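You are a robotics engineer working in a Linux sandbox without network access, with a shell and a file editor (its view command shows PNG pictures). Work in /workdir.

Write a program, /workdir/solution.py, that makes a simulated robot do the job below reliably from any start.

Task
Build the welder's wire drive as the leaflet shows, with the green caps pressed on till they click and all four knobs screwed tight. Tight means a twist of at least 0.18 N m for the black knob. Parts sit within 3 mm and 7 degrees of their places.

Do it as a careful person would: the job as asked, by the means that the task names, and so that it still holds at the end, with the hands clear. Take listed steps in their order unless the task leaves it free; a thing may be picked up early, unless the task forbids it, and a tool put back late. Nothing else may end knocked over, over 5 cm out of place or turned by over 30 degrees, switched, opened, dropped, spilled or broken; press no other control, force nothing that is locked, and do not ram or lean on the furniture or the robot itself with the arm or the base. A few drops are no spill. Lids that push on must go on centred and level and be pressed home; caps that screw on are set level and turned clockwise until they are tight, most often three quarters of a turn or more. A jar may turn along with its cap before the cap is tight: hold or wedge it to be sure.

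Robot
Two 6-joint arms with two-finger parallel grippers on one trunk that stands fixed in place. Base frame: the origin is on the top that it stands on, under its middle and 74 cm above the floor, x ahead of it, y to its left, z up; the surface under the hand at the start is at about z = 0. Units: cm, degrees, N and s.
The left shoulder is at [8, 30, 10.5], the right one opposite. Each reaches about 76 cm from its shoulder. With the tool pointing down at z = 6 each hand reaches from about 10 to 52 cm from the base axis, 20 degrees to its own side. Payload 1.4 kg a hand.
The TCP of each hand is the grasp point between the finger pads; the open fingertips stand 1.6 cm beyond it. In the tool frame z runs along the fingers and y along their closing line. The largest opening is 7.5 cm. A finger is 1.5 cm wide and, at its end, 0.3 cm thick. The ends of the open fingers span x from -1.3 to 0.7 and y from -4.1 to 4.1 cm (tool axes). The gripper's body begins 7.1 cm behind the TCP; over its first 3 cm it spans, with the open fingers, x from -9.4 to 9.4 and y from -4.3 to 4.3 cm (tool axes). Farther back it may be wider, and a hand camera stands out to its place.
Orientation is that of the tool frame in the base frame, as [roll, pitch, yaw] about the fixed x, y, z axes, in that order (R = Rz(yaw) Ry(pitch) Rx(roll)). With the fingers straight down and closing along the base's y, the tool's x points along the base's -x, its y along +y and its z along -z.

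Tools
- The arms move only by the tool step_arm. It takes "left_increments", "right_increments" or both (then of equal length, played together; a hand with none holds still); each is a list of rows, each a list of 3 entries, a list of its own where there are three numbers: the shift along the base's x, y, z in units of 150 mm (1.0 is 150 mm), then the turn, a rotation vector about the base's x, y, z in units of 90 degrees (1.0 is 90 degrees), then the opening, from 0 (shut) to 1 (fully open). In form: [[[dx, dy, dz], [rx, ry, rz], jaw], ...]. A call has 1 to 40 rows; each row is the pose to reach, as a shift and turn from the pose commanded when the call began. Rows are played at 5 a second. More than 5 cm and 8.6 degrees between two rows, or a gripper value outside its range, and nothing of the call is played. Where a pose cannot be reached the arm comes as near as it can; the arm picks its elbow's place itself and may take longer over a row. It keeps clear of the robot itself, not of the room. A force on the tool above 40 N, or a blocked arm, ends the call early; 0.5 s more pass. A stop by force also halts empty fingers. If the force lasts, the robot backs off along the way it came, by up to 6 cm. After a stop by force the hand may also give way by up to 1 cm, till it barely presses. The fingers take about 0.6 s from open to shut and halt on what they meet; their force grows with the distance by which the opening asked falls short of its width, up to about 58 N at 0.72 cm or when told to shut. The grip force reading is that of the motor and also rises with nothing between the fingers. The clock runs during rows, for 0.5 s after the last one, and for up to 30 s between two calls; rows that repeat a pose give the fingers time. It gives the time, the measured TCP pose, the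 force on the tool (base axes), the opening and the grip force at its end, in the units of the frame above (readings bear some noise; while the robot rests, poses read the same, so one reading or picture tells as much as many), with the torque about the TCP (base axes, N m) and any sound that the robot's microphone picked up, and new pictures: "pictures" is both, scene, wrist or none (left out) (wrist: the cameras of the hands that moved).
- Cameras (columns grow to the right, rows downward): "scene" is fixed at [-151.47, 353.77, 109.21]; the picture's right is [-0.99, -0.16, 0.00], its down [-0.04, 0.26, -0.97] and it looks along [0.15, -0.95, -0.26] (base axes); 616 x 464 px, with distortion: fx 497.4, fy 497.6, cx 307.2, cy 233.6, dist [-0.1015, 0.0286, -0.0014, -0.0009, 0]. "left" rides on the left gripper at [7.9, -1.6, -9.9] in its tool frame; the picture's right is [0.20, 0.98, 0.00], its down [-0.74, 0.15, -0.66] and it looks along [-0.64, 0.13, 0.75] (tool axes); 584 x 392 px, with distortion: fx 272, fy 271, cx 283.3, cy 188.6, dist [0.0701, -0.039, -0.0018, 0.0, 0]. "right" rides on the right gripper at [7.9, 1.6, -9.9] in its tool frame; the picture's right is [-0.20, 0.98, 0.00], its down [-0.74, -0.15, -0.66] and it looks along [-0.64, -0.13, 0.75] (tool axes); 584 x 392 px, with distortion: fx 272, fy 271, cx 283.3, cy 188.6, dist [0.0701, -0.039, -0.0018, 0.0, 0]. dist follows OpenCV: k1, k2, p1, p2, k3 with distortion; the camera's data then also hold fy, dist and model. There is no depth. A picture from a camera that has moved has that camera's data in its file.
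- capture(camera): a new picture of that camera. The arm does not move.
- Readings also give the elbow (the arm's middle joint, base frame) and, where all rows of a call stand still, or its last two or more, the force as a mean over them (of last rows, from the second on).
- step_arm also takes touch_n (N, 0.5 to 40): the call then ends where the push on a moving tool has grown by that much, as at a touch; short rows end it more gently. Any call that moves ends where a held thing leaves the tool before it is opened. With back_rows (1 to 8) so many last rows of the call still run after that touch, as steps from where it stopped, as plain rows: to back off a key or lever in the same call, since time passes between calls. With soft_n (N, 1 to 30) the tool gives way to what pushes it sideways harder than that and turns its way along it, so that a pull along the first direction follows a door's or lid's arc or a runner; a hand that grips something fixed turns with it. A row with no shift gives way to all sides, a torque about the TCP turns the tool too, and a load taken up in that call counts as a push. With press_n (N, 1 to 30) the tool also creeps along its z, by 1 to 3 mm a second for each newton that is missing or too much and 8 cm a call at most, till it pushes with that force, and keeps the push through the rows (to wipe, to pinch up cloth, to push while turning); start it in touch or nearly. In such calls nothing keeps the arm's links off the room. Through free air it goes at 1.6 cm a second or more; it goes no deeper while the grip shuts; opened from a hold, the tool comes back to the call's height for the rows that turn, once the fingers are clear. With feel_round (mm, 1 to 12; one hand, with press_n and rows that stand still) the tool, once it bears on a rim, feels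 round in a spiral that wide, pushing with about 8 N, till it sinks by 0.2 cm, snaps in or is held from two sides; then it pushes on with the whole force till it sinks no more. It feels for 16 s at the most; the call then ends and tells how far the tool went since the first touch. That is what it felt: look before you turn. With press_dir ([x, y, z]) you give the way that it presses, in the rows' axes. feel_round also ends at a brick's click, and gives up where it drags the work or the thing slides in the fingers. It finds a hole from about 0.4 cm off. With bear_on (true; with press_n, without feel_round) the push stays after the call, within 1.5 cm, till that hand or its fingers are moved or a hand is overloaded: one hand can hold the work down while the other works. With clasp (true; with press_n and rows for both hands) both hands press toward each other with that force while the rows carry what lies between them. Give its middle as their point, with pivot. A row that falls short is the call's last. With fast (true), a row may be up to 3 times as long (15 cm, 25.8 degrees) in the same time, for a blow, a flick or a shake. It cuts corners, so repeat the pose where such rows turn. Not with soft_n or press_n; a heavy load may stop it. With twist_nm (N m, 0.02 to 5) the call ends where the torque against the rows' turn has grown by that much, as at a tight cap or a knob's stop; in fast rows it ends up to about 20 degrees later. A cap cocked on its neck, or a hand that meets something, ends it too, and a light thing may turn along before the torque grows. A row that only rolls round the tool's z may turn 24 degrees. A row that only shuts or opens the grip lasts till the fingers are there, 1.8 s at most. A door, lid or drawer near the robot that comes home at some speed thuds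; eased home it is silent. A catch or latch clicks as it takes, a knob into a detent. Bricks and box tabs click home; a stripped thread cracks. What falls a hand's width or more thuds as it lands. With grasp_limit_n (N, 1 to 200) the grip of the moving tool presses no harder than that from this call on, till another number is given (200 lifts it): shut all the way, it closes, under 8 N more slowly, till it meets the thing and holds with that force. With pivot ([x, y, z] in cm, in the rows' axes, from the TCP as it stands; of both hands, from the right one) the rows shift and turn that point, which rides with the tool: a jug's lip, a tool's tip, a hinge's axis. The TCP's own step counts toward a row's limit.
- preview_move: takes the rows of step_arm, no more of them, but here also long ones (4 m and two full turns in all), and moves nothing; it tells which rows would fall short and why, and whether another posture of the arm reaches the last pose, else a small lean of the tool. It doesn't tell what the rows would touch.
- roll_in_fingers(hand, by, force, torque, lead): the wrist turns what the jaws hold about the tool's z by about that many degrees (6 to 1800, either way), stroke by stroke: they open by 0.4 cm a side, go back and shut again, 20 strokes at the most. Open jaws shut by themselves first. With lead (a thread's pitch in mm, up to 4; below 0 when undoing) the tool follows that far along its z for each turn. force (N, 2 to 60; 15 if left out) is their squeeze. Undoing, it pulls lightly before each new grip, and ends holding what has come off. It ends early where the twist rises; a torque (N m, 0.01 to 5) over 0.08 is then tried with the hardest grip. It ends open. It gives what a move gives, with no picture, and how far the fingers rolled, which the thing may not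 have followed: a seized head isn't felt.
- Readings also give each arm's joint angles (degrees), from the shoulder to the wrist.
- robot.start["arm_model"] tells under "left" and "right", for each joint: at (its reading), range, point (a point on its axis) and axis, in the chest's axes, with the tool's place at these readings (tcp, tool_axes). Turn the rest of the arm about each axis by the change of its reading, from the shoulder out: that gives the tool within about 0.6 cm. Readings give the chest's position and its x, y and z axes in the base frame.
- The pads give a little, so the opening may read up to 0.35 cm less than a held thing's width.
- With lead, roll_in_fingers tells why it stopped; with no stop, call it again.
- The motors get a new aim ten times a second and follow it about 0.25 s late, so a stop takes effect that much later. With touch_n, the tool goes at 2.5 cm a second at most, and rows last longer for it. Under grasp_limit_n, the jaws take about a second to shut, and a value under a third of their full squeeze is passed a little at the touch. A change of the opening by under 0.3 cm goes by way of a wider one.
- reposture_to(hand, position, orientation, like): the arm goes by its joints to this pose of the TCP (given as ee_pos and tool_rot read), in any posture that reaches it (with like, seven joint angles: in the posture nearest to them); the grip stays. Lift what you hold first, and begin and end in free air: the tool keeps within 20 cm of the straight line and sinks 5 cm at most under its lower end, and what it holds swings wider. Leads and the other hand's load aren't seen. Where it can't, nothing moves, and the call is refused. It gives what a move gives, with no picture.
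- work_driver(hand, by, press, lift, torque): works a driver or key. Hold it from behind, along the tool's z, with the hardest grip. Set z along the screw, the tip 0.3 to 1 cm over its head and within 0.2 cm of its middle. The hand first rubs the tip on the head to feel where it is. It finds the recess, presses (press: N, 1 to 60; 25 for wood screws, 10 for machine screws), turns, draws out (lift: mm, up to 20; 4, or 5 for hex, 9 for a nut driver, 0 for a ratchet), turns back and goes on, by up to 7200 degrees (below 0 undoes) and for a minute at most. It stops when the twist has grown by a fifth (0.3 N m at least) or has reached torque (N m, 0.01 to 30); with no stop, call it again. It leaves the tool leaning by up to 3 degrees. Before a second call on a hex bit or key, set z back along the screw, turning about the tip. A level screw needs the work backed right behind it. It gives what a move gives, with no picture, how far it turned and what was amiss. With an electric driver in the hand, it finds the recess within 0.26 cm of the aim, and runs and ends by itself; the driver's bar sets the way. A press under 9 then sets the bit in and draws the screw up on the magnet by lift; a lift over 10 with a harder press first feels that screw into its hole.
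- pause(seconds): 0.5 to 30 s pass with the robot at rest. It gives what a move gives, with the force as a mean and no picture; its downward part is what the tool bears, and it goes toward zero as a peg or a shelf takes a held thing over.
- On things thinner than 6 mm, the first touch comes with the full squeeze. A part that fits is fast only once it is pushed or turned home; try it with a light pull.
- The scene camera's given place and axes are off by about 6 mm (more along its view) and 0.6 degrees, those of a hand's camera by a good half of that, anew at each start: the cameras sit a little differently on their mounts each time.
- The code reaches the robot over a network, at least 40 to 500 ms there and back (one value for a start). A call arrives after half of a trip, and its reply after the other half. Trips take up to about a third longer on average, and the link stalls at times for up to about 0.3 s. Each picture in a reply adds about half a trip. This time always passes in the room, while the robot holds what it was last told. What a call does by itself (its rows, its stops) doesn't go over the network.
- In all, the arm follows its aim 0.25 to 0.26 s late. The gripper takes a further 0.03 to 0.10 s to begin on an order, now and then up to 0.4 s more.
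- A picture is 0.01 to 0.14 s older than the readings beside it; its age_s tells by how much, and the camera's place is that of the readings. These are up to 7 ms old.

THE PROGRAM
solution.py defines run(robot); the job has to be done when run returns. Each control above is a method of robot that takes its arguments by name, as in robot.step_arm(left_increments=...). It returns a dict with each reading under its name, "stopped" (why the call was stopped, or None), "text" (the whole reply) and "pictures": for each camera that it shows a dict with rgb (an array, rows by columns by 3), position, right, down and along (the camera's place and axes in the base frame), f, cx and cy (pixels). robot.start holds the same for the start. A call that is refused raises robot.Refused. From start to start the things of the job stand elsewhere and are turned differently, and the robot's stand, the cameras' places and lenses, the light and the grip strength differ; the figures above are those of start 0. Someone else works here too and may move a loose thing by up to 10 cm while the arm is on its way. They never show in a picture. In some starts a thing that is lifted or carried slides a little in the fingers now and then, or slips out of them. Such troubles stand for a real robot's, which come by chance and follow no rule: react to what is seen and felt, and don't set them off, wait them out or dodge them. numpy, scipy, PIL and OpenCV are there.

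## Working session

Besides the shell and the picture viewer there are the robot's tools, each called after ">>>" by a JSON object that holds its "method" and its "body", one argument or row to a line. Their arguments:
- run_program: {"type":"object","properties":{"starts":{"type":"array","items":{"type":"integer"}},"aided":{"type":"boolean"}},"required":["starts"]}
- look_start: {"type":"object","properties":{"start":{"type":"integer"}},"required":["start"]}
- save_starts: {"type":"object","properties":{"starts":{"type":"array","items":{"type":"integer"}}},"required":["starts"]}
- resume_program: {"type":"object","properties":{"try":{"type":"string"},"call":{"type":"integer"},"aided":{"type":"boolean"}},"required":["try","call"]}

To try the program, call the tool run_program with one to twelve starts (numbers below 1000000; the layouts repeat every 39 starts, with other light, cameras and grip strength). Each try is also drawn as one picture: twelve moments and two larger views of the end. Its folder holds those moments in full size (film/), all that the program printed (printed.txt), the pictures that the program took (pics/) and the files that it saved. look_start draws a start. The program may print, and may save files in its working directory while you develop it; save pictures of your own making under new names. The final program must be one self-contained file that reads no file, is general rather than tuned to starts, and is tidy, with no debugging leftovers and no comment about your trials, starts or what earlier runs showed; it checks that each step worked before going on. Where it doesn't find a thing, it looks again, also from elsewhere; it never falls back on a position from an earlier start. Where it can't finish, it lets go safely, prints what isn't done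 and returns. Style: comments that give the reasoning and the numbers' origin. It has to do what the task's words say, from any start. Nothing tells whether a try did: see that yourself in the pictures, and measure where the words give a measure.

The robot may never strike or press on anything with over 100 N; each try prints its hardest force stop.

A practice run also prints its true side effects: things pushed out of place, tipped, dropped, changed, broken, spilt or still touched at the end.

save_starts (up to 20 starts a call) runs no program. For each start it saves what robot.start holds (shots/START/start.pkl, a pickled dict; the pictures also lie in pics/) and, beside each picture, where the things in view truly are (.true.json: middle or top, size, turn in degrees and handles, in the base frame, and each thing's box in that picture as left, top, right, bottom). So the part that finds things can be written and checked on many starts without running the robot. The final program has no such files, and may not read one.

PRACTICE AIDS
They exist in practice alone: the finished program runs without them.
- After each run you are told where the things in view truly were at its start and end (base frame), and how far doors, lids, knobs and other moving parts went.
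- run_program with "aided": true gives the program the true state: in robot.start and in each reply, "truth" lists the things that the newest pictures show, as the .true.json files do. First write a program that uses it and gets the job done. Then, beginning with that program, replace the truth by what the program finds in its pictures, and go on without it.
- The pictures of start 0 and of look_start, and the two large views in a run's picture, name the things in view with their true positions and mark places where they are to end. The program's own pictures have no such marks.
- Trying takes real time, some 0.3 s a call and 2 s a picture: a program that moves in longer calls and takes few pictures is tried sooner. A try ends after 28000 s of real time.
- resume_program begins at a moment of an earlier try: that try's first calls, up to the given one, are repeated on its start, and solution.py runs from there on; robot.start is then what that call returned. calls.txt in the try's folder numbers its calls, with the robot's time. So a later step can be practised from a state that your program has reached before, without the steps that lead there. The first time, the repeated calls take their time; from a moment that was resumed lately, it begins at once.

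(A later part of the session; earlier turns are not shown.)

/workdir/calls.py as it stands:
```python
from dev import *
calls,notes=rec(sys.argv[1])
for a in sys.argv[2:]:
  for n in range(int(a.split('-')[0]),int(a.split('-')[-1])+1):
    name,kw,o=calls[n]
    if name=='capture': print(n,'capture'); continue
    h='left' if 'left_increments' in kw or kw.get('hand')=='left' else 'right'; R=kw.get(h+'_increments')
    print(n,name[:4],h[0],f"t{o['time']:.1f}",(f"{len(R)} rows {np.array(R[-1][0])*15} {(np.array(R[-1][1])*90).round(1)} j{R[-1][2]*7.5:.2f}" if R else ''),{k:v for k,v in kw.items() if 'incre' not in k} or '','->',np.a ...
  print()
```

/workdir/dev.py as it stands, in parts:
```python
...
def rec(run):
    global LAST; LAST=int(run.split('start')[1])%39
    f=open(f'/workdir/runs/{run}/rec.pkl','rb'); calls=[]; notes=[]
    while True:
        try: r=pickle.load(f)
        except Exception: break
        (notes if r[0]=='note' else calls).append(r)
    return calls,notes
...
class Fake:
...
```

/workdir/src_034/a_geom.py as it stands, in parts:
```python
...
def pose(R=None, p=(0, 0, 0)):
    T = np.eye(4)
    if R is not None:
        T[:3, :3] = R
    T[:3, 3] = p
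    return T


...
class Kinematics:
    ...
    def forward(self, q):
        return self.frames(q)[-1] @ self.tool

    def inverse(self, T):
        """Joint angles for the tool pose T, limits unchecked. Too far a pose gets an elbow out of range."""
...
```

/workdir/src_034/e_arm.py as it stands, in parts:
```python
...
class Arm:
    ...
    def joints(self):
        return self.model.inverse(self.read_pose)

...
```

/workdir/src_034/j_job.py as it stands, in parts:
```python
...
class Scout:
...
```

View /workdir/pics/m.png

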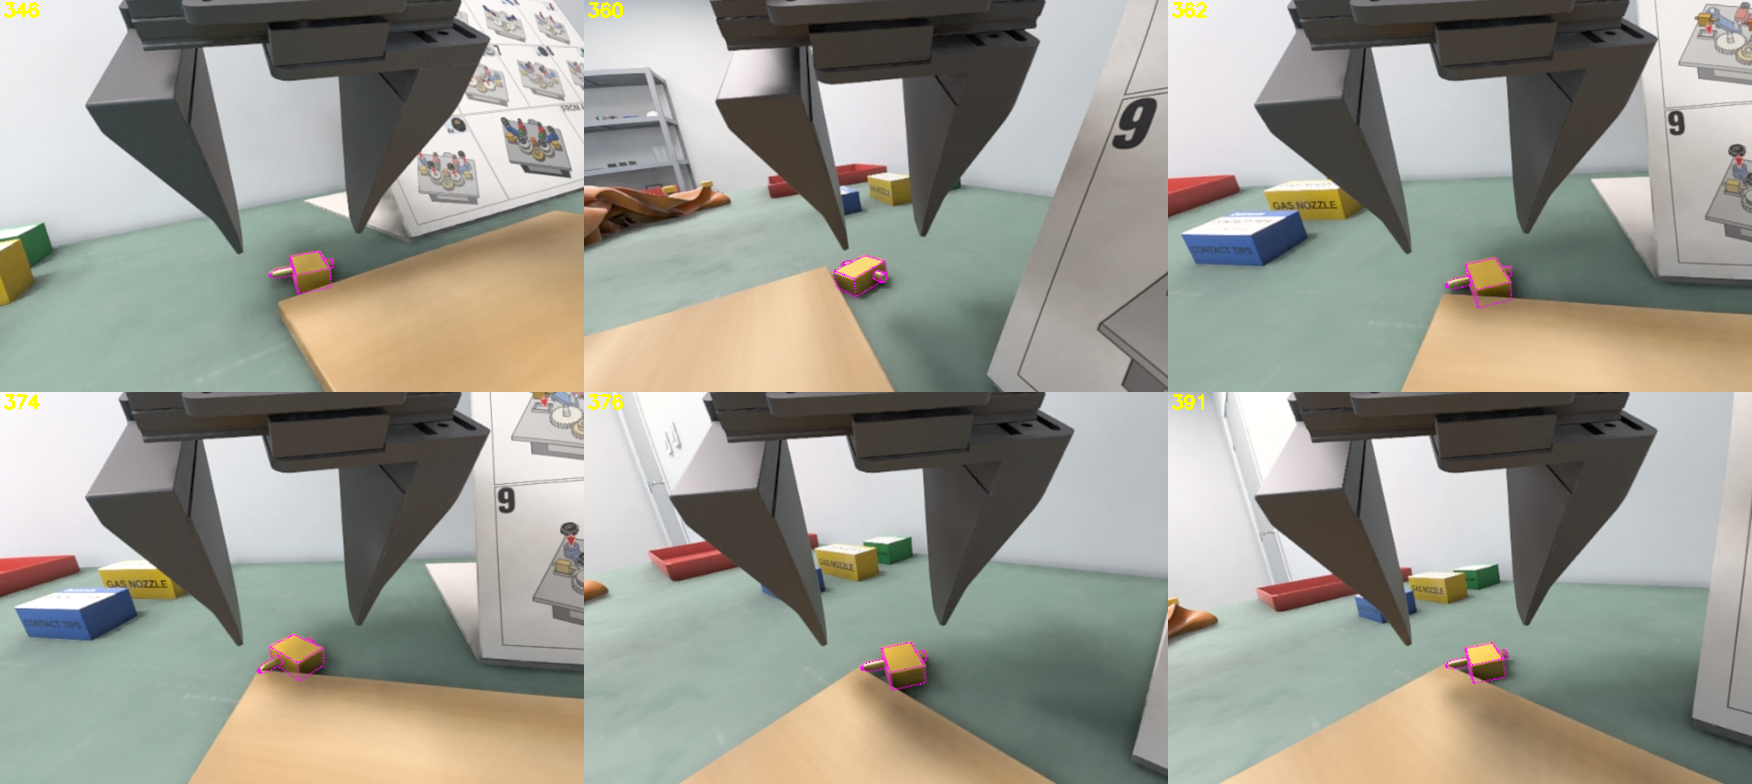

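```bash
cd /workdir && cat src/c_models.py
```

```text
# ----------------------------------------------------------------------------
# The gripper, measured from its outline in the hand cameras. The left one mirrors the right.
# ----------------------------------------------------------------------------
BLADE = np.vstack([box((-0.43, 0.63), (0, 0.26), [1.4]), box((-1.53, 0.62), (0, 0.48), [0.24]),
                   box((-2.46, 0.6), (0, 0.71), [-1.15])])
HEEL = np.vstack([BLADE[-4:], (-6.34, 0.35, -4.74), (-4.6, 2.2, -5.5), (-5.1, 1, -6.5)])
FINGERS = {
    1: [BLADE, np.vstack([HEEL, (0.61, 2.51, -5.5), (0.62, 0.43, -6.23), box((-5.1, 0.62), [2.49], [-6.23])]),
        box((-8, -2.8), (0, 2.5), (-7.8, -6.8))],
    -1: [BLADE, np.vstack([HEEL, (0.58, 2.33, -5), (0.36, 0.43, -6.93), box((-5.1, 0.36), [2.52], [-6.93])]),
         box((-1.79, 0.64), (-3.53, 1), (-7.3, -6.46))]}
RAIL = box((-8, 0.23), (-3.61, 3.61), (-9.7, -7.22))
TIP = 1.55  # the fingers touch things a little beyond their outline
COARSE = 19


@functools.lru_cache(maxsize=None)
def gripper(width, mirror):
    """The fingers at an opening, with their rail. Black on black, they show only in outline."""
    solids = [(solid + width / 2 * Y) * [1, side, 1] for side in FINGERS for solid in FINGERS[side]]
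    shape = Shape([solid * [1, mirror, 1] for solid in solids + [RAIL]], step=0.3)
    shape.sharp[:] = False
    return shape


@functools.lru_cache(maxsize=None)
def hand_balls(width, mirror=0):
    """The whole hand as balls (x, y, z, radius): fine ones on the blades, then COARSE ones behind. Found by touching the table."""
    finger = []
    for z in TIP - 0.14, 1.0, 0.55, 0, -0.7, -1.6, -2.8, -4.2, -5.8:
        radius = np.interp(z, (-5.5, -1.15, 1.4), (1.25, 0.36, 0.15))
        back = np.interp(z, (-4.74, -1.15, TIP), (-6.34, -2.46, -0.75))
        finger += [(x, width / 2 + radius, z, radius) for x in np.linspace(back + 1.4 * radius, 0.65 - radius, 4)]
    heels = [(-8.8, side * (width / 2 + 1.2), -6.3, 1.35) for side in (1, -1)]
    rail = [(x, y, -8.3, 1.6) for x in (-7.9, -5.6, -3.2, -0.9) for y in (-2.9, 0, 2.9)]
    motor = [(-4.4, 0, z, 3.1) for z in (-12, -16)]
    camera = [(8.3, 1.7 * mirror, -10.9, 1.8), (5, mirror, -12, 1.6), (1.5, 0, -12.5, 1.6)]
    return np.vstack([finger, np.array(finger) * [1, -1, 1, 1], heels, rail, motor, camera])


# ----------------------------------------------------------------------------
# The drive's body, measured in pictures. Its frame: the middle of the plate's top, x to the back.
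# ----------------------------------------------------------------------------
PLATE_HEIGHT = 6.2
DRIVE_POST, PIVOT_POST, PINION_POST = np.array([(-2.44, 3.6, 0), (3.96, 8.21, 0), (-4.96, 0, 0)])
TENSIONER_FRAME, OUTER_FRAME, MIDDLE_FRAME = np.array([(4.68, 3.6, 0), (-0.54, 8, 0), (-0.54, 0, 0)])
ARM_HEADING = -123.0
SHOULDER, POST_TOP, PINION_POST_TOP = 2.55, 3.64, 2.21
THREAD_START, THREAD_END = 3.08, 2.36  # a knob slips down to the first height and is tight at the second


def ledge(half_length, inner, height):
    """A bar along x at y = inner, whose top slopes inward as a lead-in."""
    return np.vstack([box((-half_length, half_length), [inner], (0, height - 0.16)),
                      box((-half_length, half_length), [inner + 0.27], (0, height))])


def frame(at, half_x, half_y, height):
    bars = [ledge(half_x, half_y - 0.27, height), ledge(half_y, half_x - 0.27, height)]
    return [apply(pose(rot(Z, 90 * n), at), bars[n % 2]) for n in range(4)]


def body_solids():
    side = frame(OUTER_FRAME, 0.95, 1.35, 0.72) + frame(TENSIONER_FRAME, 1.67, 1.16, 0.46)
    for post in DRIVE_POST, PIVOT_POST:
        side += [rod(0.485, 0, SHOULDER, post), rod(0.37, SHOULDER, POST_TOP, post)]
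    for turn in 0, 180:
        stop = pose(rot(Z, ARM_HEADING), PIVOT_POST) @ pose(rot(Z, turn), 2.2 * X)
        side.append(apply(stop, ledge(0.4, 0.9, 0.52)))
    middle = [box((-7.96, 7.94), (-10.45, 10.45), (-0.81, -0.1)), rod(0.485, 0, PINION_POST_TOP, PINION_POST)]
    return middle + frame(MIDDLE_FRAME, 0.95, 1.05, 0.72) + side + [solid * [1, -1, 1] for solid in side]


BODY = Shape(body_solids(), step=0.4)
HOUSING = Shape([box((-6.4, 6.4), (-7.8, 7.8), (-PLATE_HEIGHT, -0.8)), rod(2.22, 6, 11.3, -3.47 * Z, X)], step=2)
BULK = Shape(BODY.solids[:1] + HOUSING.solids, step=2)


# ----------------------------------------------------------------------------
# The parts, measured likewise. Each stands upright on the origin, as it will sit on the body.
# ----------------------------------------------------------------------------
def bore(radius, top):
    return [(circle(radius, top), Z), (circle(radius, 0), -Z)]


def toothed(count, radius):
    root = radius - 0.31
    tooth = np.vstack([box([root - 0.04], (-0.18, 0.18), (0, 1.2)), box([radius], (-0.1, 0.1), (0, 1.2))])
    return [rod(root, 0, 1.2)] + [tooth @ rot(Z, 360 * n / count) for n in range(count)]


def nose(start, end, axis):
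    return lathed([(0.28, start), (0.28, end - 0.4), (0.1, end)], 1.82 * Z, axis)


LOBES = (1.41, 1.32, 1.28, 1.32)  # a knob's radius, six times round
SHAPES = {
    "gear": Shape(toothed(24, 2.54), bore(0.55, 1.2)),
    "pinion": Shape(toothed(20, 2.13) + [rod(1.09, 1.2, 2.37)], bore(0.56, 2.37)),
    "arm": Shape([rod(1.09, 0, 2.39), np.vstack([box([0.5], (-0.8, 0.8), (0, 1.15)), rod(0.8, 0, 1.15, 5.5 * X)]),
                  lathed([(0.4, 1.15), (0.4, 3.18), (0.31, 3.3)], 5.5 * X)], bore(0.57, 2.39)),
    "tensioner": Shape([box((-1.29, 1.29), (-0.78, 0.78), (0, 1.9)), rod(0.22, -2.54, -1.29, 0.72 * Z, X),
                        rod(0.48, 1.29, 2.4, 1.29 * Z, X), rod(0.74, 2.4, 3.12, 1.29 * Z, X)]),
    "yellow": Shape([box((-0.98, 0.98), (-0.59, 0.59), (0.03, 2.68)), rod(0.3, -1.58, -0.98, 1.82 * Z, X), nose(0.98, 2.42, X)]),
    "orange": Shape([box((-0.67, 0.67), (-0.59, 0.59), (0, 2.69)), nose(0.67, 1.48, X), nose(0.67, 1.48, -X)]),
    "steel": Shape([rod(1.84, 0.06, 0.48), rod(1.55, 0.1, 1.1), rod(1.84, 0.77, 1.18)], bore(0.56, 1.18)),
    "roller": Shape([rod(1.5, 0.05, 1.17)], bore(0.46, 1.17)),
    "cap": Shape([lathed([(0.8, 0.03), (0.8, 1.19), (0.4, 1.3)])], bore(0.4, 0)[1:]),
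    "knob": Shape([rod(0.87, 0, 0.5), np.vstack([circle(radius, z)[:-1] for radius, z in (
        (1.21, 0.5), (LOBES, 0.68), (LOBES, 1.55), (1.21, 1.8))])], bore(0.41, 1.8) + bore(0.56, 1.8))}
SHAPES["knob"].sharp &= abs(SHAPES["knob"].sides[..., 2]).max(0) > 0.99  # black lobes show only in outline

KIT = {"pinion": 1, "gear": 2, "arm": 2, "tensioner": 2, "yellow": 2, "orange": 1, "steel": 2, "roller": 2, "cap": 2, "knob": 4}
DISCS = ("gear", "steel", "roller")
ROUND = (*DISCS, "pinion", "cap", "knob")
# The sides that can face up when a part lies loose; the first is as it is built in.
UPS = {**{kind: [Z, Y] for kind in DISCS}, "pinion": [Z, Y, unit((0, 1.17, -1.04)), -Z], "cap": [Z, Y, -Z], "knob": [Z, Y, -Z],
       "orange": [Z, Y, -Z], "yellow": [Z, Y, -Y, -Z], "tensioner": [Z, Y, -Y, -Z], "arm": [Z, Y, -Y, -Z]}
# Where fingers may pinch: (point between them, closing line, width, that point's x on the pad and depth from the tip, cost).
# The heights keep the tips off the floor and above the frames. Pinches along x serve to right a lying part, and those
# that cost 3 only to get a part out of a tight spot.
PINCHES = {
    **{kind: [(z * Z, Y, width, (0, 0.35), cost) for z, cost in ((0.65, 0), (0.9, 0.4))]
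       for kind, width in (("gear", 4.9), ("steel", 3.7), ("roller", 3.0))},
    "pinion": [(0.65 * Z, Y, 4.1, (0, 0.35), 0.1), (1.9 * Z, Y, 2.2, (0, 0.4), 0)],
    "cap": [(0.8 * Z, Y, 1.6, (0, 0.45), 0), (0.9 * Z, Y, 1.6, (0, 0.35), 0.4), (0.5 * Z, Y, 1.6, (0, 0.3), 0.8),
            *((z * Z, rot(X, tilt) @ Y, 1.8, (0.3, 0.35), 3) for z in (0.45, 0.85) for tilt in range(-24, 25, 12))],
    "knob": [(1.1 * Z, Y, 2.8, (0, 0.6), 0), (1.1 * Z, Y, 2.8, (0, 0.35), 0.3)],
    "arm": [(1.9 * Z, rot(Z, turn) @ Y, 2.2, (0, 0.45), 0.3) for turn in range(18, 180, 18)] + [(1.5 * Z, Y, 2.2, (0, 0.7), 0)],
    **{kind: [(z * Z, Y, width, (0, 0.6), 0), (end, X, length, (-0.35, 0.42), 1.5), (end, X, length, (0.3, 0.28), 2.5)]
       for kind, z, width, end, length in (("tensioner", 1.5, 1.6, (0.33, 0, 0.85), 5.7), ("yellow", 1.9, 1.2, (0.48, 0, 1.86), 4.0),
                                           ("orange", 1.9, 1.2, (0, 0, 1.86), 3.0))}}
# More pinches of that last sort: (point, closing line, width).
MAKESHIFTS = {"yellow": [(0.65 * Z, X, 2.0), (1.35 * Z, Z, 2.7)], "orange": [(0.65 * Z, X, 1.4), (1.35 * Z, Z, 2.7)],
              "tensioner": [(0.95 * Z, Z, 1.9)], "cap": [(0.65 * Z, Z, 1.3)], "knob": [(0.9 * Z, Z, 1.8)],
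              "arm": [((3.5, 0, 0.7), Y, 1.6), (1.2 * Z, Z, 2.4)] + [((5.5, 0, 2.7), line, 0.85) for line in circle(1, 0, 16)[:8]]}


@functools.lru_cache(maxsize=None)
def rests(kind):
    """The part's poses at rest on the plane z = 0: on that face of its hull which brings its mass lowest."""
    shape = SHAPES[kind]
    mass = np.average([(s.min(0) + s.max(0)) / 2 for s in shape.solids], 0, [ConvexHull(s).volume for s in shape.solids])
    faces, poses = ConvexHull(shape.corners).equations, []
    for up in UPS[kind]:
        face = max(faces[faces[:, :3] @ up < -0.97], key=lambda face: face @ [*mass, 1])
        R = swing(up if kind in ROUND else -face[:3], Z)
        poses.append(pose(R, -R @ shape.middle * [1, 1, 0] - (shape.corners @ R[2]).min() * Z))
    return np.array(poses)


def spins(step, span=360):
    return np.array([pose(rot(Z, turn)) for turn in np.arange(0, span, step)])


def likenesses(kind):
    """The turns about its upright axis that leave a part as it was."""
    return spins(15 if kind in ROUND else 180 if kind == "orange" else 360)


def nearest(kind, goal, T):
    """Of all poses in which such a part is at the goal, that nearest to T."""
    if kind in ROUND:
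        return pose(swing(T[:3, 2], goal[:3, 2]) @ T[:3, :3], goal[:3, 3])
    return min(goal @ likenesses(kind), key=lambda like: gap(like, T)[1])
```

```bash
cd /workdir && python calls.py 034_start140 153-188 | cut -c1-190; python see.py 034_start140 128 151 153 168 177 196
```

```text
153 capture
154 step r t315.1 4 rows [ 1.88 -1.28 -1.84] [-0.  -0.1 -0.2] j2.35  -> [ 53.9  -73.68   7.29] [179.7  50.1 146.2] w 2.32 0.0 F [-3.1, 2.2, -0.1] [0.01, -0.02, 0.01] 
155 step r t316.1 2 rows [-0.11 -0.01 -0.46] [ 0.5  0.7 -0.4] j2.35  -> [ 53.77 -73.75   6.95] [179.6  49.1 145.7] w 2.32 0.1 F [-1.8, 2.4, 0.0] [-0.05, -0.05, 0.02] 
156 step r t317.3 3 rows [ 1.17 -0.72 -0.74] [-0.5 -0.8  0.4] j2.35  -> [ 54.7  -74.67   5.93] [179.7  49.7 145.8] w 2.32 0.0 F [-9.2, 10.6, -2.6] [-0.06, -0.04, -0.02] 
157 step r t318.3 2 rows [ 0.14  0.26 -0.31] [ 0.3  0.3 -0. ] j2.35  -> [ 54.97 -74.18   5.29] [179.5  49.  146. ] w 2.32 0.1 F [1.9, -2.0, 0.2] [-0.01, -0.03, 0.03] 
158 step r t319.4 2 rows [-0.12 -0.23  0.33] [-0.2 -0.2 -0.4] j2.35  -> [ 55.03 -74.43   6.31] [179.8  49.8 145.9] w 2.32 0.0 F [-3.2, 3.1, -0.6] [-0.03, 0.02, -0.01] 
159 step r t320.4 2 rows [-0.19  0.03 -0.69] [ 0.4  0.4 -0.1] j2.35  -> [ 54.54 -74.12   3.91] [179.2  47.6 145.2] w 2.32 0.0 F [2.4, -2.3, -0.2] [0.02, 0.0, 0.05] 
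160 step r t321.4 2 rows [ 0.28 -0.27  1.71] [-1.2 -1.2  0.2] j2.35  -> [ 55.03 -74.58   6.63] [-179.9   50.5  146. ] w 2.32 0.1 F [-1.0, 0.2, -0.8] [0.01, -0.04, 0.02] 
161 step r t322.4 2 rows [-0.18  0.16 -1.01] [0.9 0.8 0.1] j2.35  -> [ 54.87 -74.52   6.1 ] [179.8  49.6 145.8] w 2.32 0.0 F [2.0, -0.6, 0.8] [0.0, -0.01, 0.01] 
162 step r t323.4 2 rows [-0.03  0.11 -0.48] [0.3 0.2 0. ] j2.35  -> [ 54.74 -74.3    5.24] [179.6  48.8 145.7] w 2.32 0.1 F [-1.8, 2.2, -0.8] [-0.01, 0.02, -0.04] 
163 step r t324.4 2 rows [ 0.11 -0.11  0.38] [-0.3 -0.4 -0. ] j2.35  -> [ 54.96 -74.53   5.84] [179.6  49.5 145.7] w 2.32 0.1 F [-1.9, 3.4, -1.4] [-0.07, 0.02, -0.02] 
164 step r t325.8 1 rows [0. 0. 0.] [-0. -0. -0.] j0.00 {'grasp_limit_n': 40} -> [ 54.99 -74.47   5.53] [179.2  49.4 145.2] w 0.0 31.1 F [1.2, -1.3, 0.3] [-0.01, 0.04, -0.02] 
165 step r t326.8 1 rows [0. 0. 0.] [-0. -0. -0.] j2.35  -> [ 54.96 -74.48   5.58] [179.2  49.4 145.1] w 2.3 0.1 F [1.5, -1.8, 0.4] [0.01, 0.01, -0.02] 
166 step r t328.4 5 rows [-2.63  1.87  3.1 ] [-0.   0.1  0.2] j2.35  -> [ 52.29 -72.48   8.21] [179.1  48.6 145.2] w 2.3 0.0 F [8.9, -8.5, 0.9] [0.07, 0.09, -0.08] 
167 step r t334.3 7 rows [-1.32 -1.37 -0.5 ] [-4.6 -5.5 22.6] j2.35  -> [ 50.99 -73.83   8.14] [-177.4   55.8  170.6] w 2.3 0.1 F [1.2, -0.8, 0.5] [-0.01, 0.04, 0.01] 
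168 capture
169 step r t336.8 4 rows [ 1.29 -0.79 -1.53] [ 0.  -0.1 -0.5] j2.35  -> [ 52.08 -74.71   6.98] [-176.5   56.3  171.1] w 2.3 0.1 F [-3.3, 2.0, -0.7] [-0.06, -0.01, -0.01] 
170 step r t337.9 2 rows [ 0.1  -0.05 -0.38] [ 0.2  0.3 -0.2] j2.35  -> [ 52.22 -74.8    6.72] [-176.7   56.2  170.6] w 2.3 0.0 F [-2.2, 1.0, 0.7] [-0.02, -0.02, 0.03] 
171 step r t339.1 3 rows [ 1.31 -0.25 -0.65] [-0.1 -0.4  0.2] j2.35  -> [ 53.51 -75.06   6.03] [-176.3   56.4  171.2] w 2.3 0.1 F [-8.1, 9.6, -1.2] [-0.05, -0.04, -0.08] 
172 step r t340.1 2 rows [ 0.07  0.   -0.46] [ 0.3  0.3 -0.1] j2.35  -> [ 53.66 -75.1    5.6 ] [-176.7   56.1  170.9] w 2.3 0.1 F [-2.3, 3.0, -0.6] [-0.02, 0.03, 0.05] 
173 step r t341.7 1 rows [0. 0. 0.] [ 0.  0. -0.] j0.00 {'grasp_limit_n': 40} -> [ 53.64 -75.04   5.25] [-177.3   55.8  170.3] w 0.0 31.4 F [-3.0, 1.7, -0.2] [-0.02, 0.0, 0.01] 
174 step r t342.7 1 rows [0. 0. 0.] [ 0.  0. -0.] j2.35  -> [ 53.68 -75.06   5.42] [-177.1   56.   170.5] w 2.3 0.0 F [-1.7, 1.6, 0.2] [0.02, -0.02, 0.0] 
175 step r t344.3 5 rows [-3.59  0.74  3.05] [-0.4 -0.1  0.1] j2.35  -> [ 50.08 -74.18   7.65] [-178.2   55.3  169.3] w 2.3 0.0 F [2.9, -3.7, 0.1] [0.02, 0.07, -0.05] 
176 step r t349.1 5 rows [ 3.97  4.77 -0.42] [ 2.6  6.6 -4.8] j3.70  -> [ 54.24 -69.58   8.37] [-178.2   49.9  165.3] w 3.7 0.0 F [-2.3, 2.3, 0.1] [-0.06, -0.04, 0.01] 
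177 capture
178 step r t351.6 4 rows [ 1.7  -0.53 -1.75] [-0.4  0.2  5.9] j3.70  -> [ 55.83 -70.14   6.49] [-177.7   49.6  170.6] w 3.7 0.1 F [-4.3, 4.3, -1.2] [-0.03, -0.05, -0.03] 
179 step r t352.6 2 rows [-0.09  0.07 -0.5 ] [0.2 0.8 0.4] j3.70  -> [ 55.69 -70.06   6.  ] [-178.    48.6  170.8] w 3.7 0.0 F [-2.5, 2.1, -0.4] [0.0, 0.0, -0.01] 
180 step r t353.8 3 rows [ 1.35 -0.3  -0.71] [-0.2 -0.8 -0.4] j3.70  -> [ 56.91 -70.3    5.01] [-177.9   49.1  170.9] w 3.7 0.0 F [-1.0, 0.7, 0.2] [-0.02, -0.01, 0.01] 
181 step r t355.1 2 rows [ 0.09 -0.01 -0.24] [ 0.1  0.2 -0.1] j3.70  -> [ 57.22 -70.48   4.98] [-177.6   49.2  171.1] w 3.7 0.0 F [-6.7, 6.9, -0.9] [-0.14, -0.09, 0.03] 
182 step r t356.1 2 rows [-0.24  0.18 -0.21] [ 0.3  0.3 -0.1] j3.70  -> [ 56.75 -70.08   3.98] [-178.7   47.9  170.2] w 3.7 0.1 F [5.4, -5.4, 0.8] [0.04, 0.02, 0.01] 
183 step r t357.2 2 rows [ 0.25 -0.23  0.79] [-0.7 -0.9  0. ] j3.70  -> [ 56.98 -70.38   4.93] [-177.6   49.1  171. ] w 3.7 0.0 F [-5.4, 5.4, -1.3] [0.0, 0.01, -0.03] 
184 step r t358.2 2 rows [ 0.02  0.07 -0.16] [0.2 0.2 0. ] j3.70  -> [ 57.06 -70.38   5.24] [-177.6   49.3  171.1] w 3.7 0.1 F [-2.7, 2.4, -0.7] [-0.01, -0.01, -0.01] 
185 step r t359.3 2 rows [-0.06  0.07 -0.47] [ 0.3  0.4 -0.1] j3.70  -> [ 56.97 -70.35   4.59] [-178.    48.9  170.8] w 3.7 0.0 F [8.1, -6.5, 0.3] [0.08, 0.04, -0.05] 
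186 step r t361.1 1 rows [0. 0. 0.] [ 0. -0.  0.] j0.00 {'grasp_limit_n': 40} -> [ 57.1  -70.28   4.97] [-177.9   49.   170.6] w 0.0 29.7 F [-2.2, 1.9, 0.0] [-0.03, -0.02, 0.02] 
187 step r t362.2 1 rows [0. 0. 0.] [ 0. -0.  0.] j3.70  -> [ 57.11 -70.24   4.95] [-178.1   48.8  170.5] w 3.7 0.0 F [-8.0, 6.8, -0.7] [-0.1, -0.09, 0.04] 
188 step r t363.8 5 rows [-3.2   0.51  3.34] [-0.2 -0.1  0.1] j3.70  -> [ 53.98 -69.47   7.4 ] [-178.6   48.2  170.3] w 3.7 0.0 F [8.1, -7.9, 1.2] [-0.01, -0.04, 0.04] 
```

View /workdir/pics/m.png

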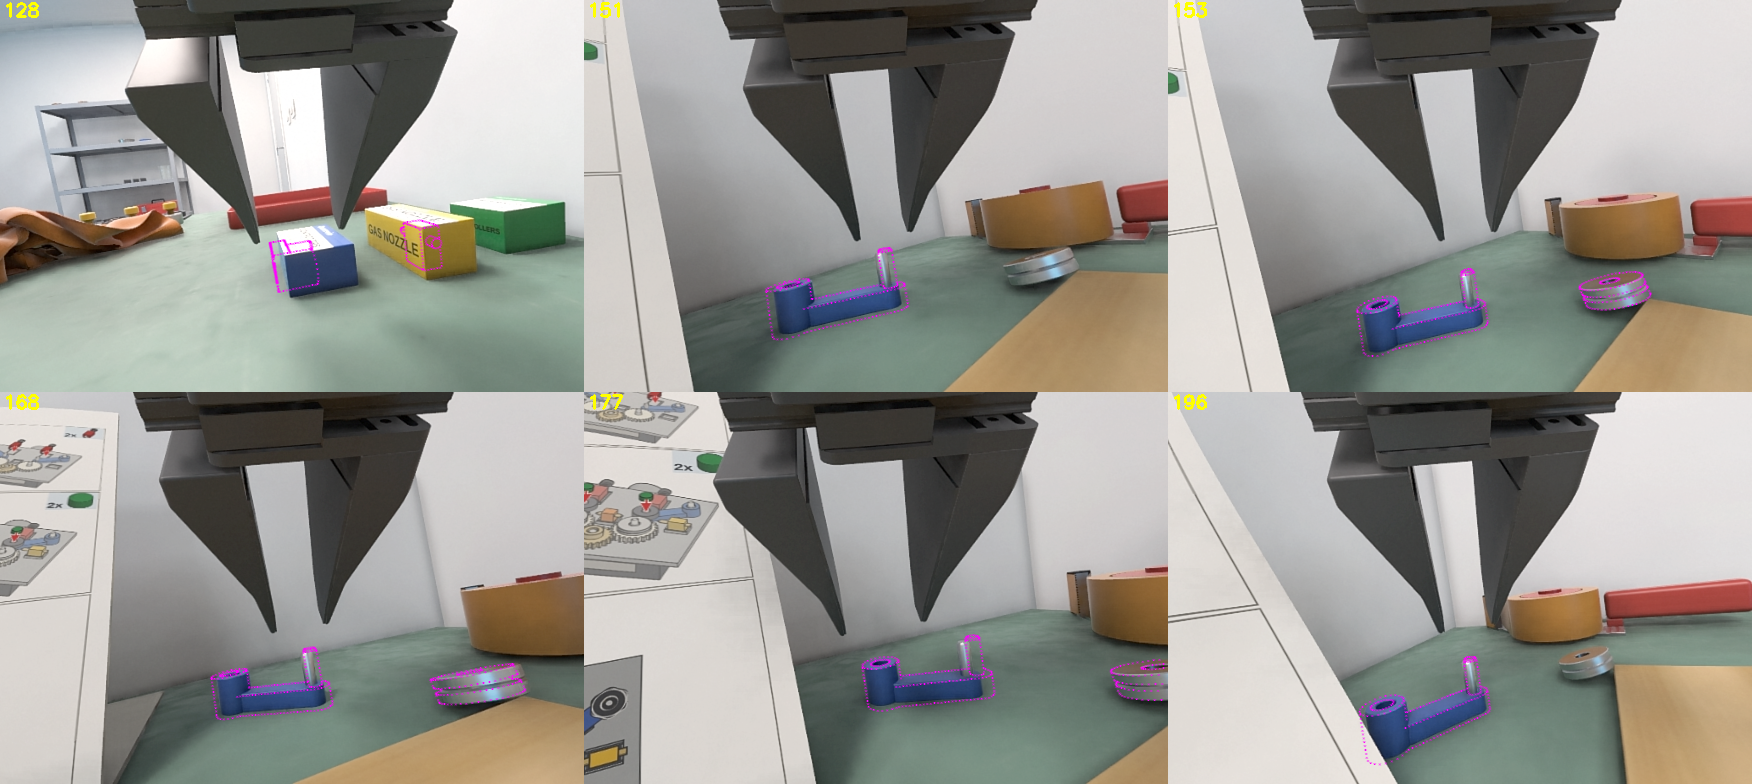

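```bash
cd /workdir && cat > t67.py <<'E'
"""t67.py run a b: commanded against reached joint changes"""
from dev import *
run=sys.argv[1]; a,b=map(int,sys.argv[2:4]); calls,notes=rec(run); s=Scout(Fake(calls[0][2])); A={x.name:x for x in s.bench.arms}
last=None
for n in range(a,b):
    name,kw,o=calls[n]
    if name!='step_arm': continue
    h=[k for k in kw if k.endswith('increments')][0].split('_')[0]; arm=A[h]; s.link.reply=o; q=np.delete(o[h+'_joint angles'],2)
    if last is not None:
        r=kw[h+'_increments'][-1]; T=arm.model.forward(last[0]); T2=pose(Rotation.from_rotvec(np.array(r[1])*90,degrees=True).as_matrix()@T[:3,:3],T[:3,3]+15*np.array(r[0]))
        print(n,len(kw[h+'_increments']),'cmd',arm.model.inverse(T2)-last[0],'got',arm.joints-last[0],'read',(q-last[1])[1:4],arm.joints[1:4].round(1))
    last=arm.joints,q
E
python t67.py 034_start140 152 188; python t67.py 034_start146 527 552
```

```text
154 4 cmd [  0.44   8.18 -10.79   2.47   0.44   0.44] got [  0.47   8.02 -10.26   2.6    0.37   0.06] read [  8.2 -10.4   2.8] [57.3 43.4 29.7]
155 2 cmd [ 0.02  0.79 -0.95  1.    0.44  0.2 ] got [-0.04  1.2  -2.1   1.87  0.36  0.17] read [ 1.  -1.7  1.6] [58.5 41.3 31.6]
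156 3 cmd [ 0.19  5.18 -7.69  1.62 -0.29 -0.05] got [-0.03  5.39 -7.67  1.67 -0.06 -0.01] read [ 5.5 -8.   1.8] [63.9 33.6 33.3]
157 2 cmd [ 0.31  0.25 -0.03  0.17  0.29  0.2 ] got [ 0.49  0.35  0.36 -0.01  0.09  0.1 ] read [ 0.1  0.8 -0.3] [64.2 34.  33.2]
158 2 cmd [-0.18 -0.08 -0.41  0.19  0.19  0.1 ] got [-0.07  0.16 -2.14  1.15  0.23  0.12] read [ 0.4 -2.5  1.4] [64.4 31.9 34.4]
159 2 cmd [-0.11 -0.33  1.9  -1.04 -0.04 -0.02] got [-0.08 -0.01  4.17 -1.94  0.1   0.14] read [-0.1  4.3 -2. ] [64.4 36.  32.4]
160 2 cmd [-0.02 -0.46 -2.01  0.79 -0.14 -0.16] got [ 0.01 -0.8  -2.88  0.75 -0.   -0.16] read [-0.8 -2.8  0.7] [63.6 33.1 33.2]
161 2 cmd [-0.04  0.59  0.41  0.26 -0.13 -0.01] got [-0.08  0.74 -0.79  0.98 -0.11 -0.04] read [ 0.8 -0.9  1. ] [64.3 32.3 34.2]
162 2 cmd [ 0.04 -0.19  1.28 -0.76 -0.02  0.04] got [ 0.06 -0.29  2.04 -0.94  0.01  0.  ] read [-0.2  1.8 -0.7] [64.  34.4 33.2]
163 2 cmd [-0.02  0.13 -0.81  0.21 -0.03  0.03] got [-0.04  0.86 -2.63  1.07 -0.11  0.06] read [ 0.7 -2.2  0.8] [64.9 31.8 34.3]
164 1 cmd [ 0.  0. -0.  0.  0. -0.] got [ 0.04 -0.11  0.87 -0.66  0.02  0.34] read [-0.1  0.8 -0.6] [64.8 32.6 33.6]
165 1 cmd [ 0.  0. -0.  0.  0. -0.] got [-0.01 -0.09  0.06  0.02  0.07  0.06] read [ 0.  -0.1  0.1] [64.7 32.7 33.7]
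166 5 cmd [ -0.51 -13.56  18.47  -4.78  -0.48  -0.57] got [ -0.45 -13.11  18.28  -4.31  -0.42  -0.46] read [-13.2  18.3  -4.4] [51.6 51.  29.3]
167 7 cmd [ -6.26   0.29   3.6   -4.61 -22.46 -19.39] got [ -6.3   -0.15   3.68  -4.7  -22.66 -19.16] read [ 0.   3.5 -4.5] [51.4 54.6 24.6]
169 4 cmd [ 0.59  4.81 -5.24 -0.07  0.8   0.92] got [ 0.35  4.02 -4.32 -0.61  0.48  0.4 ] read [ 3.9 -4.  -0.9] [55.5 50.3 24. ]
170 2 cmd [ 0.11  0.64 -0.53  0.13  0.31  0.13] got [ 0.1   0.59 -0.55 -0.06  0.32  0.34] read [ 0.7 -0.9  0.2] [56.  49.8 24. ]
171 3 cmd [ 0.79  3.77 -5.31  0.92  0.32  0.59] got [ 0.81  3.86 -5.51  1.18  0.44  0.36] read [ 3.8 -5.3  1. ] [59.9 44.3 25.1]
172 2 cmd [ 0.09  0.68 -0.49  0.17  0.18  0.14] got [ 0.09  1.08 -1.31  0.59  0.06  0.02] read [ 1.  -1.2  0.5] [61.  43.  25.7]
173 1 cmd [ 0.    0.   -0.01  0.    0.   -0.  ] got [0.03 0.28 0.03 0.06 0.06 0.15] read [0.2 0.2 0. ] [61.3 43.  25.8]
174 1 cmd [ 0.    0.   -0.01  0.    0.   -0.  ] got [ 0.   -0.11 -0.02 -0.1  -0.05  0.01] read [ 0.  -0.2  0.1] [61.1 43.  25.7]
175 5 cmd [ -2.38 -10.96  13.43  -1.81  -1.8   -2.  ] got [ -2.27 -10.17  13.24  -1.39  -1.52  -1.47] read [-10.1  13.   -1.3] [51.  56.2 24.3]
176 5 cmd [ 8.18  1.8  -5.94  7.46 11.54  7.31] got [ 8.1   0.73 -5.59  6.54 11.02  6.48] read [ 0.7 -5.5  6.5] [51.7 50.6 30.9]
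178 4 cmd [ -0.01   9.03 -13.28   5.86  -3.93  -4.71] got [  0.04   8.45 -11.94   5.03  -3.21  -3.97] read [  8.5 -12.1   5.1] [60.1 38.7 35.9]
179 2 cmd [ 0.02  0.82 -0.93  1.04  0.   -0.53] got [-0.    1.07 -1.57  1.68 -0.02 -0.63] read [ 1.1 -1.5  1.6] [61.2 37.1 37.6]
180 3 cmd [ 0.67  4.84 -7.19  1.18  0.44  1.1 ] got [ 0.61  4.75 -6.64  1.19  0.25  0.62] read [ 4.6 -6.5  1.1] [66.  30.5 38.8]
181 2 cmd [ 0.1   0.82 -1.19  0.56  0.22  0.05] got [ 0.11  2.33 -4.45  1.92  0.17  0.02] read [ 2.4 -4.5  2. ] [68.3 26.  40.7]
182 2 cmd [-0.01 -1.64  3.52 -1.49  0.04  0.02] got [ 0.01 -1.72  4.87 -1.66  0.14 -0.01] read [-1.8  5.1 -1.8] [66.6 30.9 39. ]
183 2 cmd [-0.03  0.24 -1.69  0.35 -0.09  0.03] got [-0.07 -0.27 -0.89 -0.25 -0.07 -0.  ] read [-0.3 -0.8 -0.3] [66.3 30.  38.8]
184 2 cmd [ 0.05  0.52 -0.81  0.6  -0.02  0.04] got [ 0.01  0.37 -1.33  0.78 -0.14  0.02] read [ 0.3 -1.3  0.7] [66.7 28.7 39.6]
185 2 cmd [ 0.04  0.15  0.51 -0.18  0.12  0.02] got [-0.04  0.03  1.16 -0.7  -0.03 -0.03] read [ 0.3  0.6 -0.3] [66.7 29.8 38.8]
186 1 cmd [ 0.    0.   -0.01  0.    0.   -0.  ] got [ 0.18  0.14 -1.06  0.66  0.32  0.35] read [ 0.3 -1.3  0.8] [66.9 28.8 39.5]
187 1 cmd [ 0.    0.   -0.01  0.    0.   -0.  ] got [ 0.03  0.62 -1.32  0.94 -0.02 -0.02] read [ 0.3 -0.7  0.5] [67.5 27.5 40.5]
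529 4 cmd [ -0.4    7.54 -10.57   3.09   1.32   1.15] got [ -0.39   8.1  -11.68   3.71   1.06   1.27] read [  8.1 -11.6   3.6] [60.6 46.6 27.8]
530 2 cmd [-0.22  0.9  -0.67  0.97  0.08 -0.09] got [-0.18  0.55 -0.42  0.5   0.19 -0.  ] read [ 0.4 -0.1  0.3] [61.1 46.2 28.3]
531 2 cmd [-0.04  0.37 -0.3   0.5  -0.11 -0.09] got [-0.08  0.73 -0.76  1.   -0.05 -0.07] read [ 0.8 -1.   1.1] [61.9 45.4 29.3]
532 3 cmd [-0.18  4.83 -8.23  1.54 -0.3  -0.12] got [-0.14  4.97 -8.17  1.56 -0.09 -0.24] read [ 5.2 -8.6  1.9] [66.8 37.3 30.9]
533 2 cmd [-0.25  0.92 -0.9   1.14 -0.3  -0.08] got [-0.11  1.11 -2.04  1.55  0.04  0.02] read [ 1.1 -1.9  1.4] [68.  35.2 32.4]
534 2 cmd [-0.14 -0.17  1.09 -0.39 -0.34 -0.09] got [-0.15 -0.71  1.48 -1.   -0.52 -0.  ] read [-0.7  1.4 -0.9] [67.2 36.7 31.4]
535 1 cmd [ 0. -0.  0.  0.  0.  0.] got [ 0.03  0.1  -0.09  0.07  0.09  0.04] read [0. 0. 0.] [67.3 36.6 31.5]
536 6 cmd [  1.57 -14.21  18.91  -6.12   1.55   0.94] got [  0.9  -13.14  19.31  -5.99   0.62   0.42] read [-13.2  19.6  -6.1] [54.2 55.9 25.5]
537 6 cmd [ -4.1   -0.18   0.62  -1.93 -14.65 -12.54] got [ -3.71  -0.73   1.31  -2.16 -13.7  -11.73] read [-0.8  1.4 -2.3] [53.5 57.2 23.3]
539 4 cmd [ -0.51   9.   -13.14   4.12  -2.21  -1.84] got [ -0.49   9.01 -13.98   4.64  -2.18  -2.03] read [  9.1 -14.2   4.8] [62.5 43.3 28. ]
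540 2 cmd [-0.14  0.37  0.29  0.38 -0.47 -0.54] got [-0.14  0.41  0.64 -0.31 -0.64 -0.78] read [ 0.3  0.9 -0.5] [62.9 43.9 27.7]
541 3 cmd [  0.2    6.91 -11.92   3.95   0.52   0.58] got [  0.1    6.14 -11.95   4.18   0.09   0.23] read [  6.4 -12.5   4.6] [69.  31.9 31.8]
542 1 cmd [ 0.  0. -0.  0.  0.  0.] got [ 0.01 -0.01 -0.05  0.06  0.01  0.01] read [-0.1  0.1  0. ] [69.  31.9 31.9]
543 5 cmd [ -0.15 -15.25  22.71  -7.4   -0.12  -0.1 ] got [ -0.06 -14.38  23.64  -8.     0.03   0.06] read [-14.5  23.9  -8.2] [54.6 55.5 23.9]
544 6 cmd [ 4.09 -0.38  0.52  0.98 14.69 12.44] got [ 3.84 -0.13  0.04  1.19 14.34 12.41] read [-0.1  0.   1.2] [54.5 55.6 25.1]
546 4 cmd [ -0.08   7.65 -10.61   3.13   1.11   0.99] got [-0.07  6.53 -9.55  2.74  1.03  0.81] read [ 6.6 -9.8  2.9] [61.  46.  27.9]
547 2 cmd [ 0.03  0.91 -0.97  1.21  0.22  0.22] got [ 0.02  0.75 -1.69  1.67  0.01  0.28] read [ 0.8 -1.7  1.6] [61.8 44.3 29.5]
548 2 cmd [ 0.01  0.17  0.71 -0.44  0.2  -0.07] got [ 0.05  0.23  0.98 -0.81  0.6  -0.09] read [ 0.3  0.9 -0.7] [62.  45.3 28.7]
549 3 cmd [-0.46  5.22 -9.35  2.46 -0.73 -0.43] got [ -0.18   7.25 -13.44   4.84  -0.17   0.01] read [  7.3 -13.6   4.9] [69.3 31.9 33.5]
550 2 cmd [-0.27 -1.07  3.6  -1.23 -0.56 -0.25] got [-0.33 -2.35  6.27 -4.26 -0.79 -0.21] read [-2.5  6.5 -4.4] [66.9 38.1 29.3]
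551 1 cmd [ 0. -0.  0.  0.  0.  0.] got [-0.01  0.04 -0.16  0.13 -0.   -0.  ] read [0. 0. 0.] [67.  38.  29.4]
```

```bash
cd /workdir && awk '$1>=360 && $1<=530' runs/034_start128/log.txt | grep -v -E "STATE|search" | cut -c1-200; python calls.py 034_start128 372-392 | cut -c1-190; python see.py 034_start128 368 372 379 400 478 528
```

```text
360 614s c74   down -0.40 [-0.03 -0.08  0.08] [-0.1, -0.9, 4.0]
361 614s c74   hold w 3.51 sup 0.45 0.48 [-0.    0.   -0.03] [-0.09  0.25 -2.84]
361 614s c75   body sup 0.48 [-0.07  0.04  0.07] [0.41 0.35 0.25]
361 614s c75   part [ 0.04 -0.   -0.01] tilt 1.2 
366 620s c75   body sup 0.52 [ 0.04  0.07 -0.03] [-0.21  0.16 -0.16]
366 620s c75   RESULT steel sup 0.53 off 0.04 turn 1.3 
368 624s c77 TROUBLE the roller is not where it was
370 633s c78 approach roller [ 33.76 -79.07   0.74] 0 right cost 4.4 lean 15 score 10.9 [0.69 0.49] False 
375 640s c78   at grasp [ 0.17  0.05 -0.4 ]
377 642s c78 TROUBLE the fingers missed the roller
379 646s c79 approach roller [ 33.25 -78.78   0.7 ] 0 right cost 5.0 lean 23 score 13.8 [0.59 1.08] False 
385 654s c79   at grasp [ 0.02 -0.02 -0.42]
387 656s c79 TROUBLE the fingers missed the roller
389 661s c80 approach roller [ 33.89 -78.45   0.69] 0 right cost 5.1 lean 23 score 14.1 [0.73 2.32] False 
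394 668s c80   at grasp [ 0.22  0.04 -0.52]
396 670s c80 TROUBLE the fingers missed the roller
400 692s c87 TROUBLE the roller is not where it was
404 706s c91 approach roller [ 32.93 -17.78   1.47] 0 right cost 2.9 lean 7 score 10.3 [0.35 0.91] False 
409 712s c91   at grasp [0.1  0.08 0.04]
412 715s c91   hold w 2.91 sup 0.71 0.74 [ 0.03 -0.01 -0.1 ] [ 0.41  0.22 -0.68]
412 715s c91 fit_in cost 0.8 lean 8 [-19.  -1. 111.  56.  90.  -8.]
414 719s c91   hold w 2.91 sup 0.65 0.65 [ 0.    0.01 -0.01] [ 0.02  0.01 -0.21]
414 719s c91   body sup 0.53 [-0.03  0.03  0.03] [-0.11  0.16 -0.26]
414 719s c91   part [ 0.71 -0.03  3.22] tilt 1.2 
414 719s c91   carrier sup 0.53 len 275 [-0.02 -0.08  0.  ]
417 723s c91   above [ 0.05 -0.01  2.52]
418 724s c91   down 1.32 [ 0.01 -0.02  1.62] [1.0, -0.6, 0.7]
420 726s c91   down 0.12 [0.26 0.02 0.45] [0.2, -0.6, -0.6]
421 728s c91   down -0.40 [ 0.25  0.03 -0.03] [0.1, -0.4, 3.1]
422 728s c92   hold w 2.91 sup 0.45 0.47 [-0.03  0.01  0.01] [ 0.21 -0.    1.47]
422 728s c92   body sup 0.48 [-0.    0.07  0.02] [-0.31 -0.   -0.16]
422 728s c92   part [-0.15 -0.19 -0.04] tilt 0.5 
422 728s c92   carrier sup 0.54 len 150 [-0.04 -0.17  0.02]
427 733s c92   body sup 0.51 [0.01 0.02 0.01] [0.3  0.03 0.29]
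427 733s c92   carrier sup 0.59 len 285 [-0.02 -0.21  0.  ]
427 733s c92   RESULT roller sup 0.53 off 0.08 turn 1.2 
477 853s c110 approach roller [ 33.04 -78.15   0.72] 0 right cost 6.1 lean 15 score 10.1 [0.82 3.83] True 
483 862s c110   at grasp [ 0.08  0.08 -0.38]
485 864s c110 TROUBLE the fingers missed the roller
487 873s c112 approach roller [ 33.6  -78.57   1.44] 0 right cost 6.1 lean 7 score 13.9 [0.99 4.07] False 
489 876s c114 approach roller [ 33.68 -78.24   0.73] 0 right cost 6.3 lean 15 score 12.1 [0.78 1.82] True 
491 880s c114   at grasp [-0.22  2.19 -1.56]
493 883s c114 TROUBLE the fingers missed the roller
495 890s c115 approach roller [ 32.76 -79.19   0.71] 0 right cost 8.0 lean 30 score 10.7 [1.32 1.2 ] False 
497 893s c116 approach roller [ 32.78 -79.33   0.71] 0 right cost 8.0 lean 23 score 13.7 [0.15 1.02] False 
502 900s c116   at grasp [ 0.09  0.09 -0.49]
504 903s c116 TROUBLE the fingers missed the roller
508 912s c119 approach roller [ 33.63 -79.43   0.73] 0 right cost 8.7 lean 15 score 10.8 [0.89 1.98] False 
514 920s c119   at grasp [ 0.18  0.1  -0.46]
516 923s c119 TROUBLE the fingers missed the roller
518 927s c121 approach roller [ 32.08 -77.69   0.4 ] 0 right cost 9.8 lean 30 score 7.9 [2.35 0.84] False 
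520 930s c123 TROUBLE the roller is not where it was
522 938s c124 approach roller [ 32.83 -78.59   0.68] 0 right cost 9.9 lean 7 score 13.7 [1.36 0.92] False 
524 944s c125 approach roller [ 33.48 -79.66   0.75] 0 right cost 9.6 lean 15 score 15.0 [1.25 0.81] False 
526 950s c127 approach roller [ 32.88 -78.54   0.73] 0 right cost 9.8 lean 30 score 14.8 [1.27 0.54] True 
528 956s c129 approach roller [ 33.36 -79.42   0.73] 0 right cost 9.5 lean 15 score 14.6 [1.01 1.65] False 
528 956s c130 TROUBLE the roller looks different each time
530 963s c132 approach roller [ 32.97 -78.51   0.74] 0 right cost 10.1 lean 30 score 15.0 [0.98 2.21] True 
372 step r t636.6 3 rows [ 0.23 -0.43 -1.74] [ 0. -0.  0.] j4.50  -> [ 26.04 -80.57   3.37] [-177.7   21.3  119.7] w 4.5 0.2 F [-4.6, 9.2, 0.4] [-0.04, -0.05, -0.01] 
373 step r t637.6 2 rows [ 0.06 -0.3  -0.37] [-0.4 -0.5  0.8] j4.50  -> [ 26.02 -80.57   3.38] [-178.    21.5  120.2] w 4.5 0.1 F [0.8, -0.9, 4.2] [0.03, 0.14, -0.05] 
374 step r t638.7 2 rows [ 0.08 -0.3  -0.38] [-0.4 -0.2  0.1] j4.50  -> [ 25.99 -80.59   3.3 ] [-178.    21.4  120.3] w 4.5 0.1 F [-1.3, 3.3, 4.0] [0.05, 0.12, -0.06] 
375 step r t639.8 2 rows [ 0.1  -0.27 -0.3 ] [-0.5 -0.2  0. ] j4.50  -> [ 26.02 -80.61   3.3 ] [-178.1   21.3  120.2] w 4.5 0.0 F [-1.2, 5.7, 3.8] [-0.01, 0.13, -0.1] 
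376 step r t640.6 1 rows [0. 0. 0.] [ 0.  0. -0.] j4.50  -> [ 26.02 -80.62   3.31] [-178.1   21.3  120.2] w 4.5 0.0 F [-1.6, 5.3, 4.2] [0.01, 0.13, -0.07] 
377 step r t642.5 6 rows [-0.81  1.93  5.4 ] [ 1.3  0.9 -0.9] j4.50  -> [ 25.57 -79.46   6.62] [-178.1   20.7  119.9] w 4.5 0.0 F [0.0, 0.0, -0.7] [-0.05, -0.06, 0.01] 
378 step r t645.6 10 rows [1.45 0.94 0.02] [ -5.3  -6.2 -44.9] j4.50  -> [ 26.8  -78.59   6.66] [176.6  26.1  72.9] w 4.5 0.0 F [0.7, -1.0, 0.0] [-0.01, 0.01, 0.03] 
379 capture
380 step r t648.1 4 rows [-0.87 -0.72 -2.52] [-0.1  0.3  1.1] j4.50  -> [ 26.01 -79.23   4.31] [176.8  26.6  73.6] w 4.5 0.1 F [1.0, -1.5, 0.7] [0.01, 0.06, -0.03] 
381 step r t649.1 2 rows [ 0.1  -0.35  0.54] [-1.4  0.   0.7] j4.50  -> [ 26.12 -79.57   4.66] [176.3  27.8  74.2] w 4.5 0.0 F [0.5, -2.0, -0.4] [0.02, 0.0, -0.01] 
382 step r t650.6 4 rows [-0.31 -0.33 -2.21] [ 1.4  0.  -0.7] j4.50  -> [ 25.93 -79.98   3.59] [176.3  27.4  73.7] w 4.5 0.1 F [0.2, 1.0, 3.2] [0.0, -0.03, 0.03] 
383 step r t651.7 2 rows [-0.03 -0.28 -0.42] [-0.5  0.3  0.3] j4.50  -> [ 25.92 -80.01   3.57] [176.2  27.6  73.9] w 4.5 0.0 F [0.0, 0.7, 4.3] [0.08, -0.08, 0.03] 
384 step r t652.7 2 rows [-0.02 -0.25 -0.4 ] [-0.3  0.3  0.1] j4.50  -> [ 25.9  -80.01   3.52] [176.2  27.6  74.1] w 4.47 0.1 F [-1.3, 4.7, 3.9] [0.01, -0.12, 0.0] 
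385 step r t653.8 2 rows [-0.   -0.25 -0.35] [-0.3  0.3 -0.1] j4.50  -> [ 25.93 -80.09   3.55] [176.6  27.8  74.9] w 4.47 0.1 F [1.5, -3.0, 6.9] [0.16, -0.06, 0.08] 
386 step r t654.7 1 rows [0. 0. 0.] [-0. -0. -0.] j4.50  -> [ 25.92 -80.07   3.51] [176.6  27.7  74.9] w 4.47 0.0 F [-0.5, 2.2, 6.1] [0.13, -0.12, 0.09] 
387 step r t656.5 6 rows [0.59 2.48 5.32] [ 1.2 -1.  -0.3] j4.50  -> [ 26.21 -78.47   6.76] [176.6  26.8  73.8] w 4.5 0.0 F [5.0, -7.6, 1.6] [0.06, 0.09, -0.03] 
388 step r t660.9 16 rows [-2.82 -1.8  -0.11] [-4.3 11.1 89.3] j4.50  -> [ 23.58 -80.11   6.98] [-172.1   24.9  168. ] w 4.5 0.0 F [0.5, -0.4, 0.3] [0.01, 0.03, -0.01] 
389 capture
390 step r t663.3 5 rows [ 1.77  0.05 -2.45] [ 0.1 -0.5 -2.3] j4.50  -> [ 25.29 -80.05   4.71] [-172.3   25.9  166.2] w 4.5 0.2 F [-0.1, 0.1, 0.6] [0.02, -0.02, 0.04] 
391 step r t664.4 2 rows [ 0.08 -0.27  0.06] [-0.2 -0.4  0.3] j4.50  -> [ 25.35 -80.39   4.6 ] [-172.    26.1  166.2] w 4.5 0.1 F [1.9, -6.5, 1.4] [0.03, 0.03, -0.01] 
392 step r t665.6 3 rows [ 0.62  0.04 -1.72] [ 0.3  0.4 -0.3] j4.50  -> [ 25.65 -80.31   3.57] [-171.9   25.7  166.1] w 4.5 0.0 F [-2.0, 2.4, 1.2] [0.04, -0.07, -0.01] 
```

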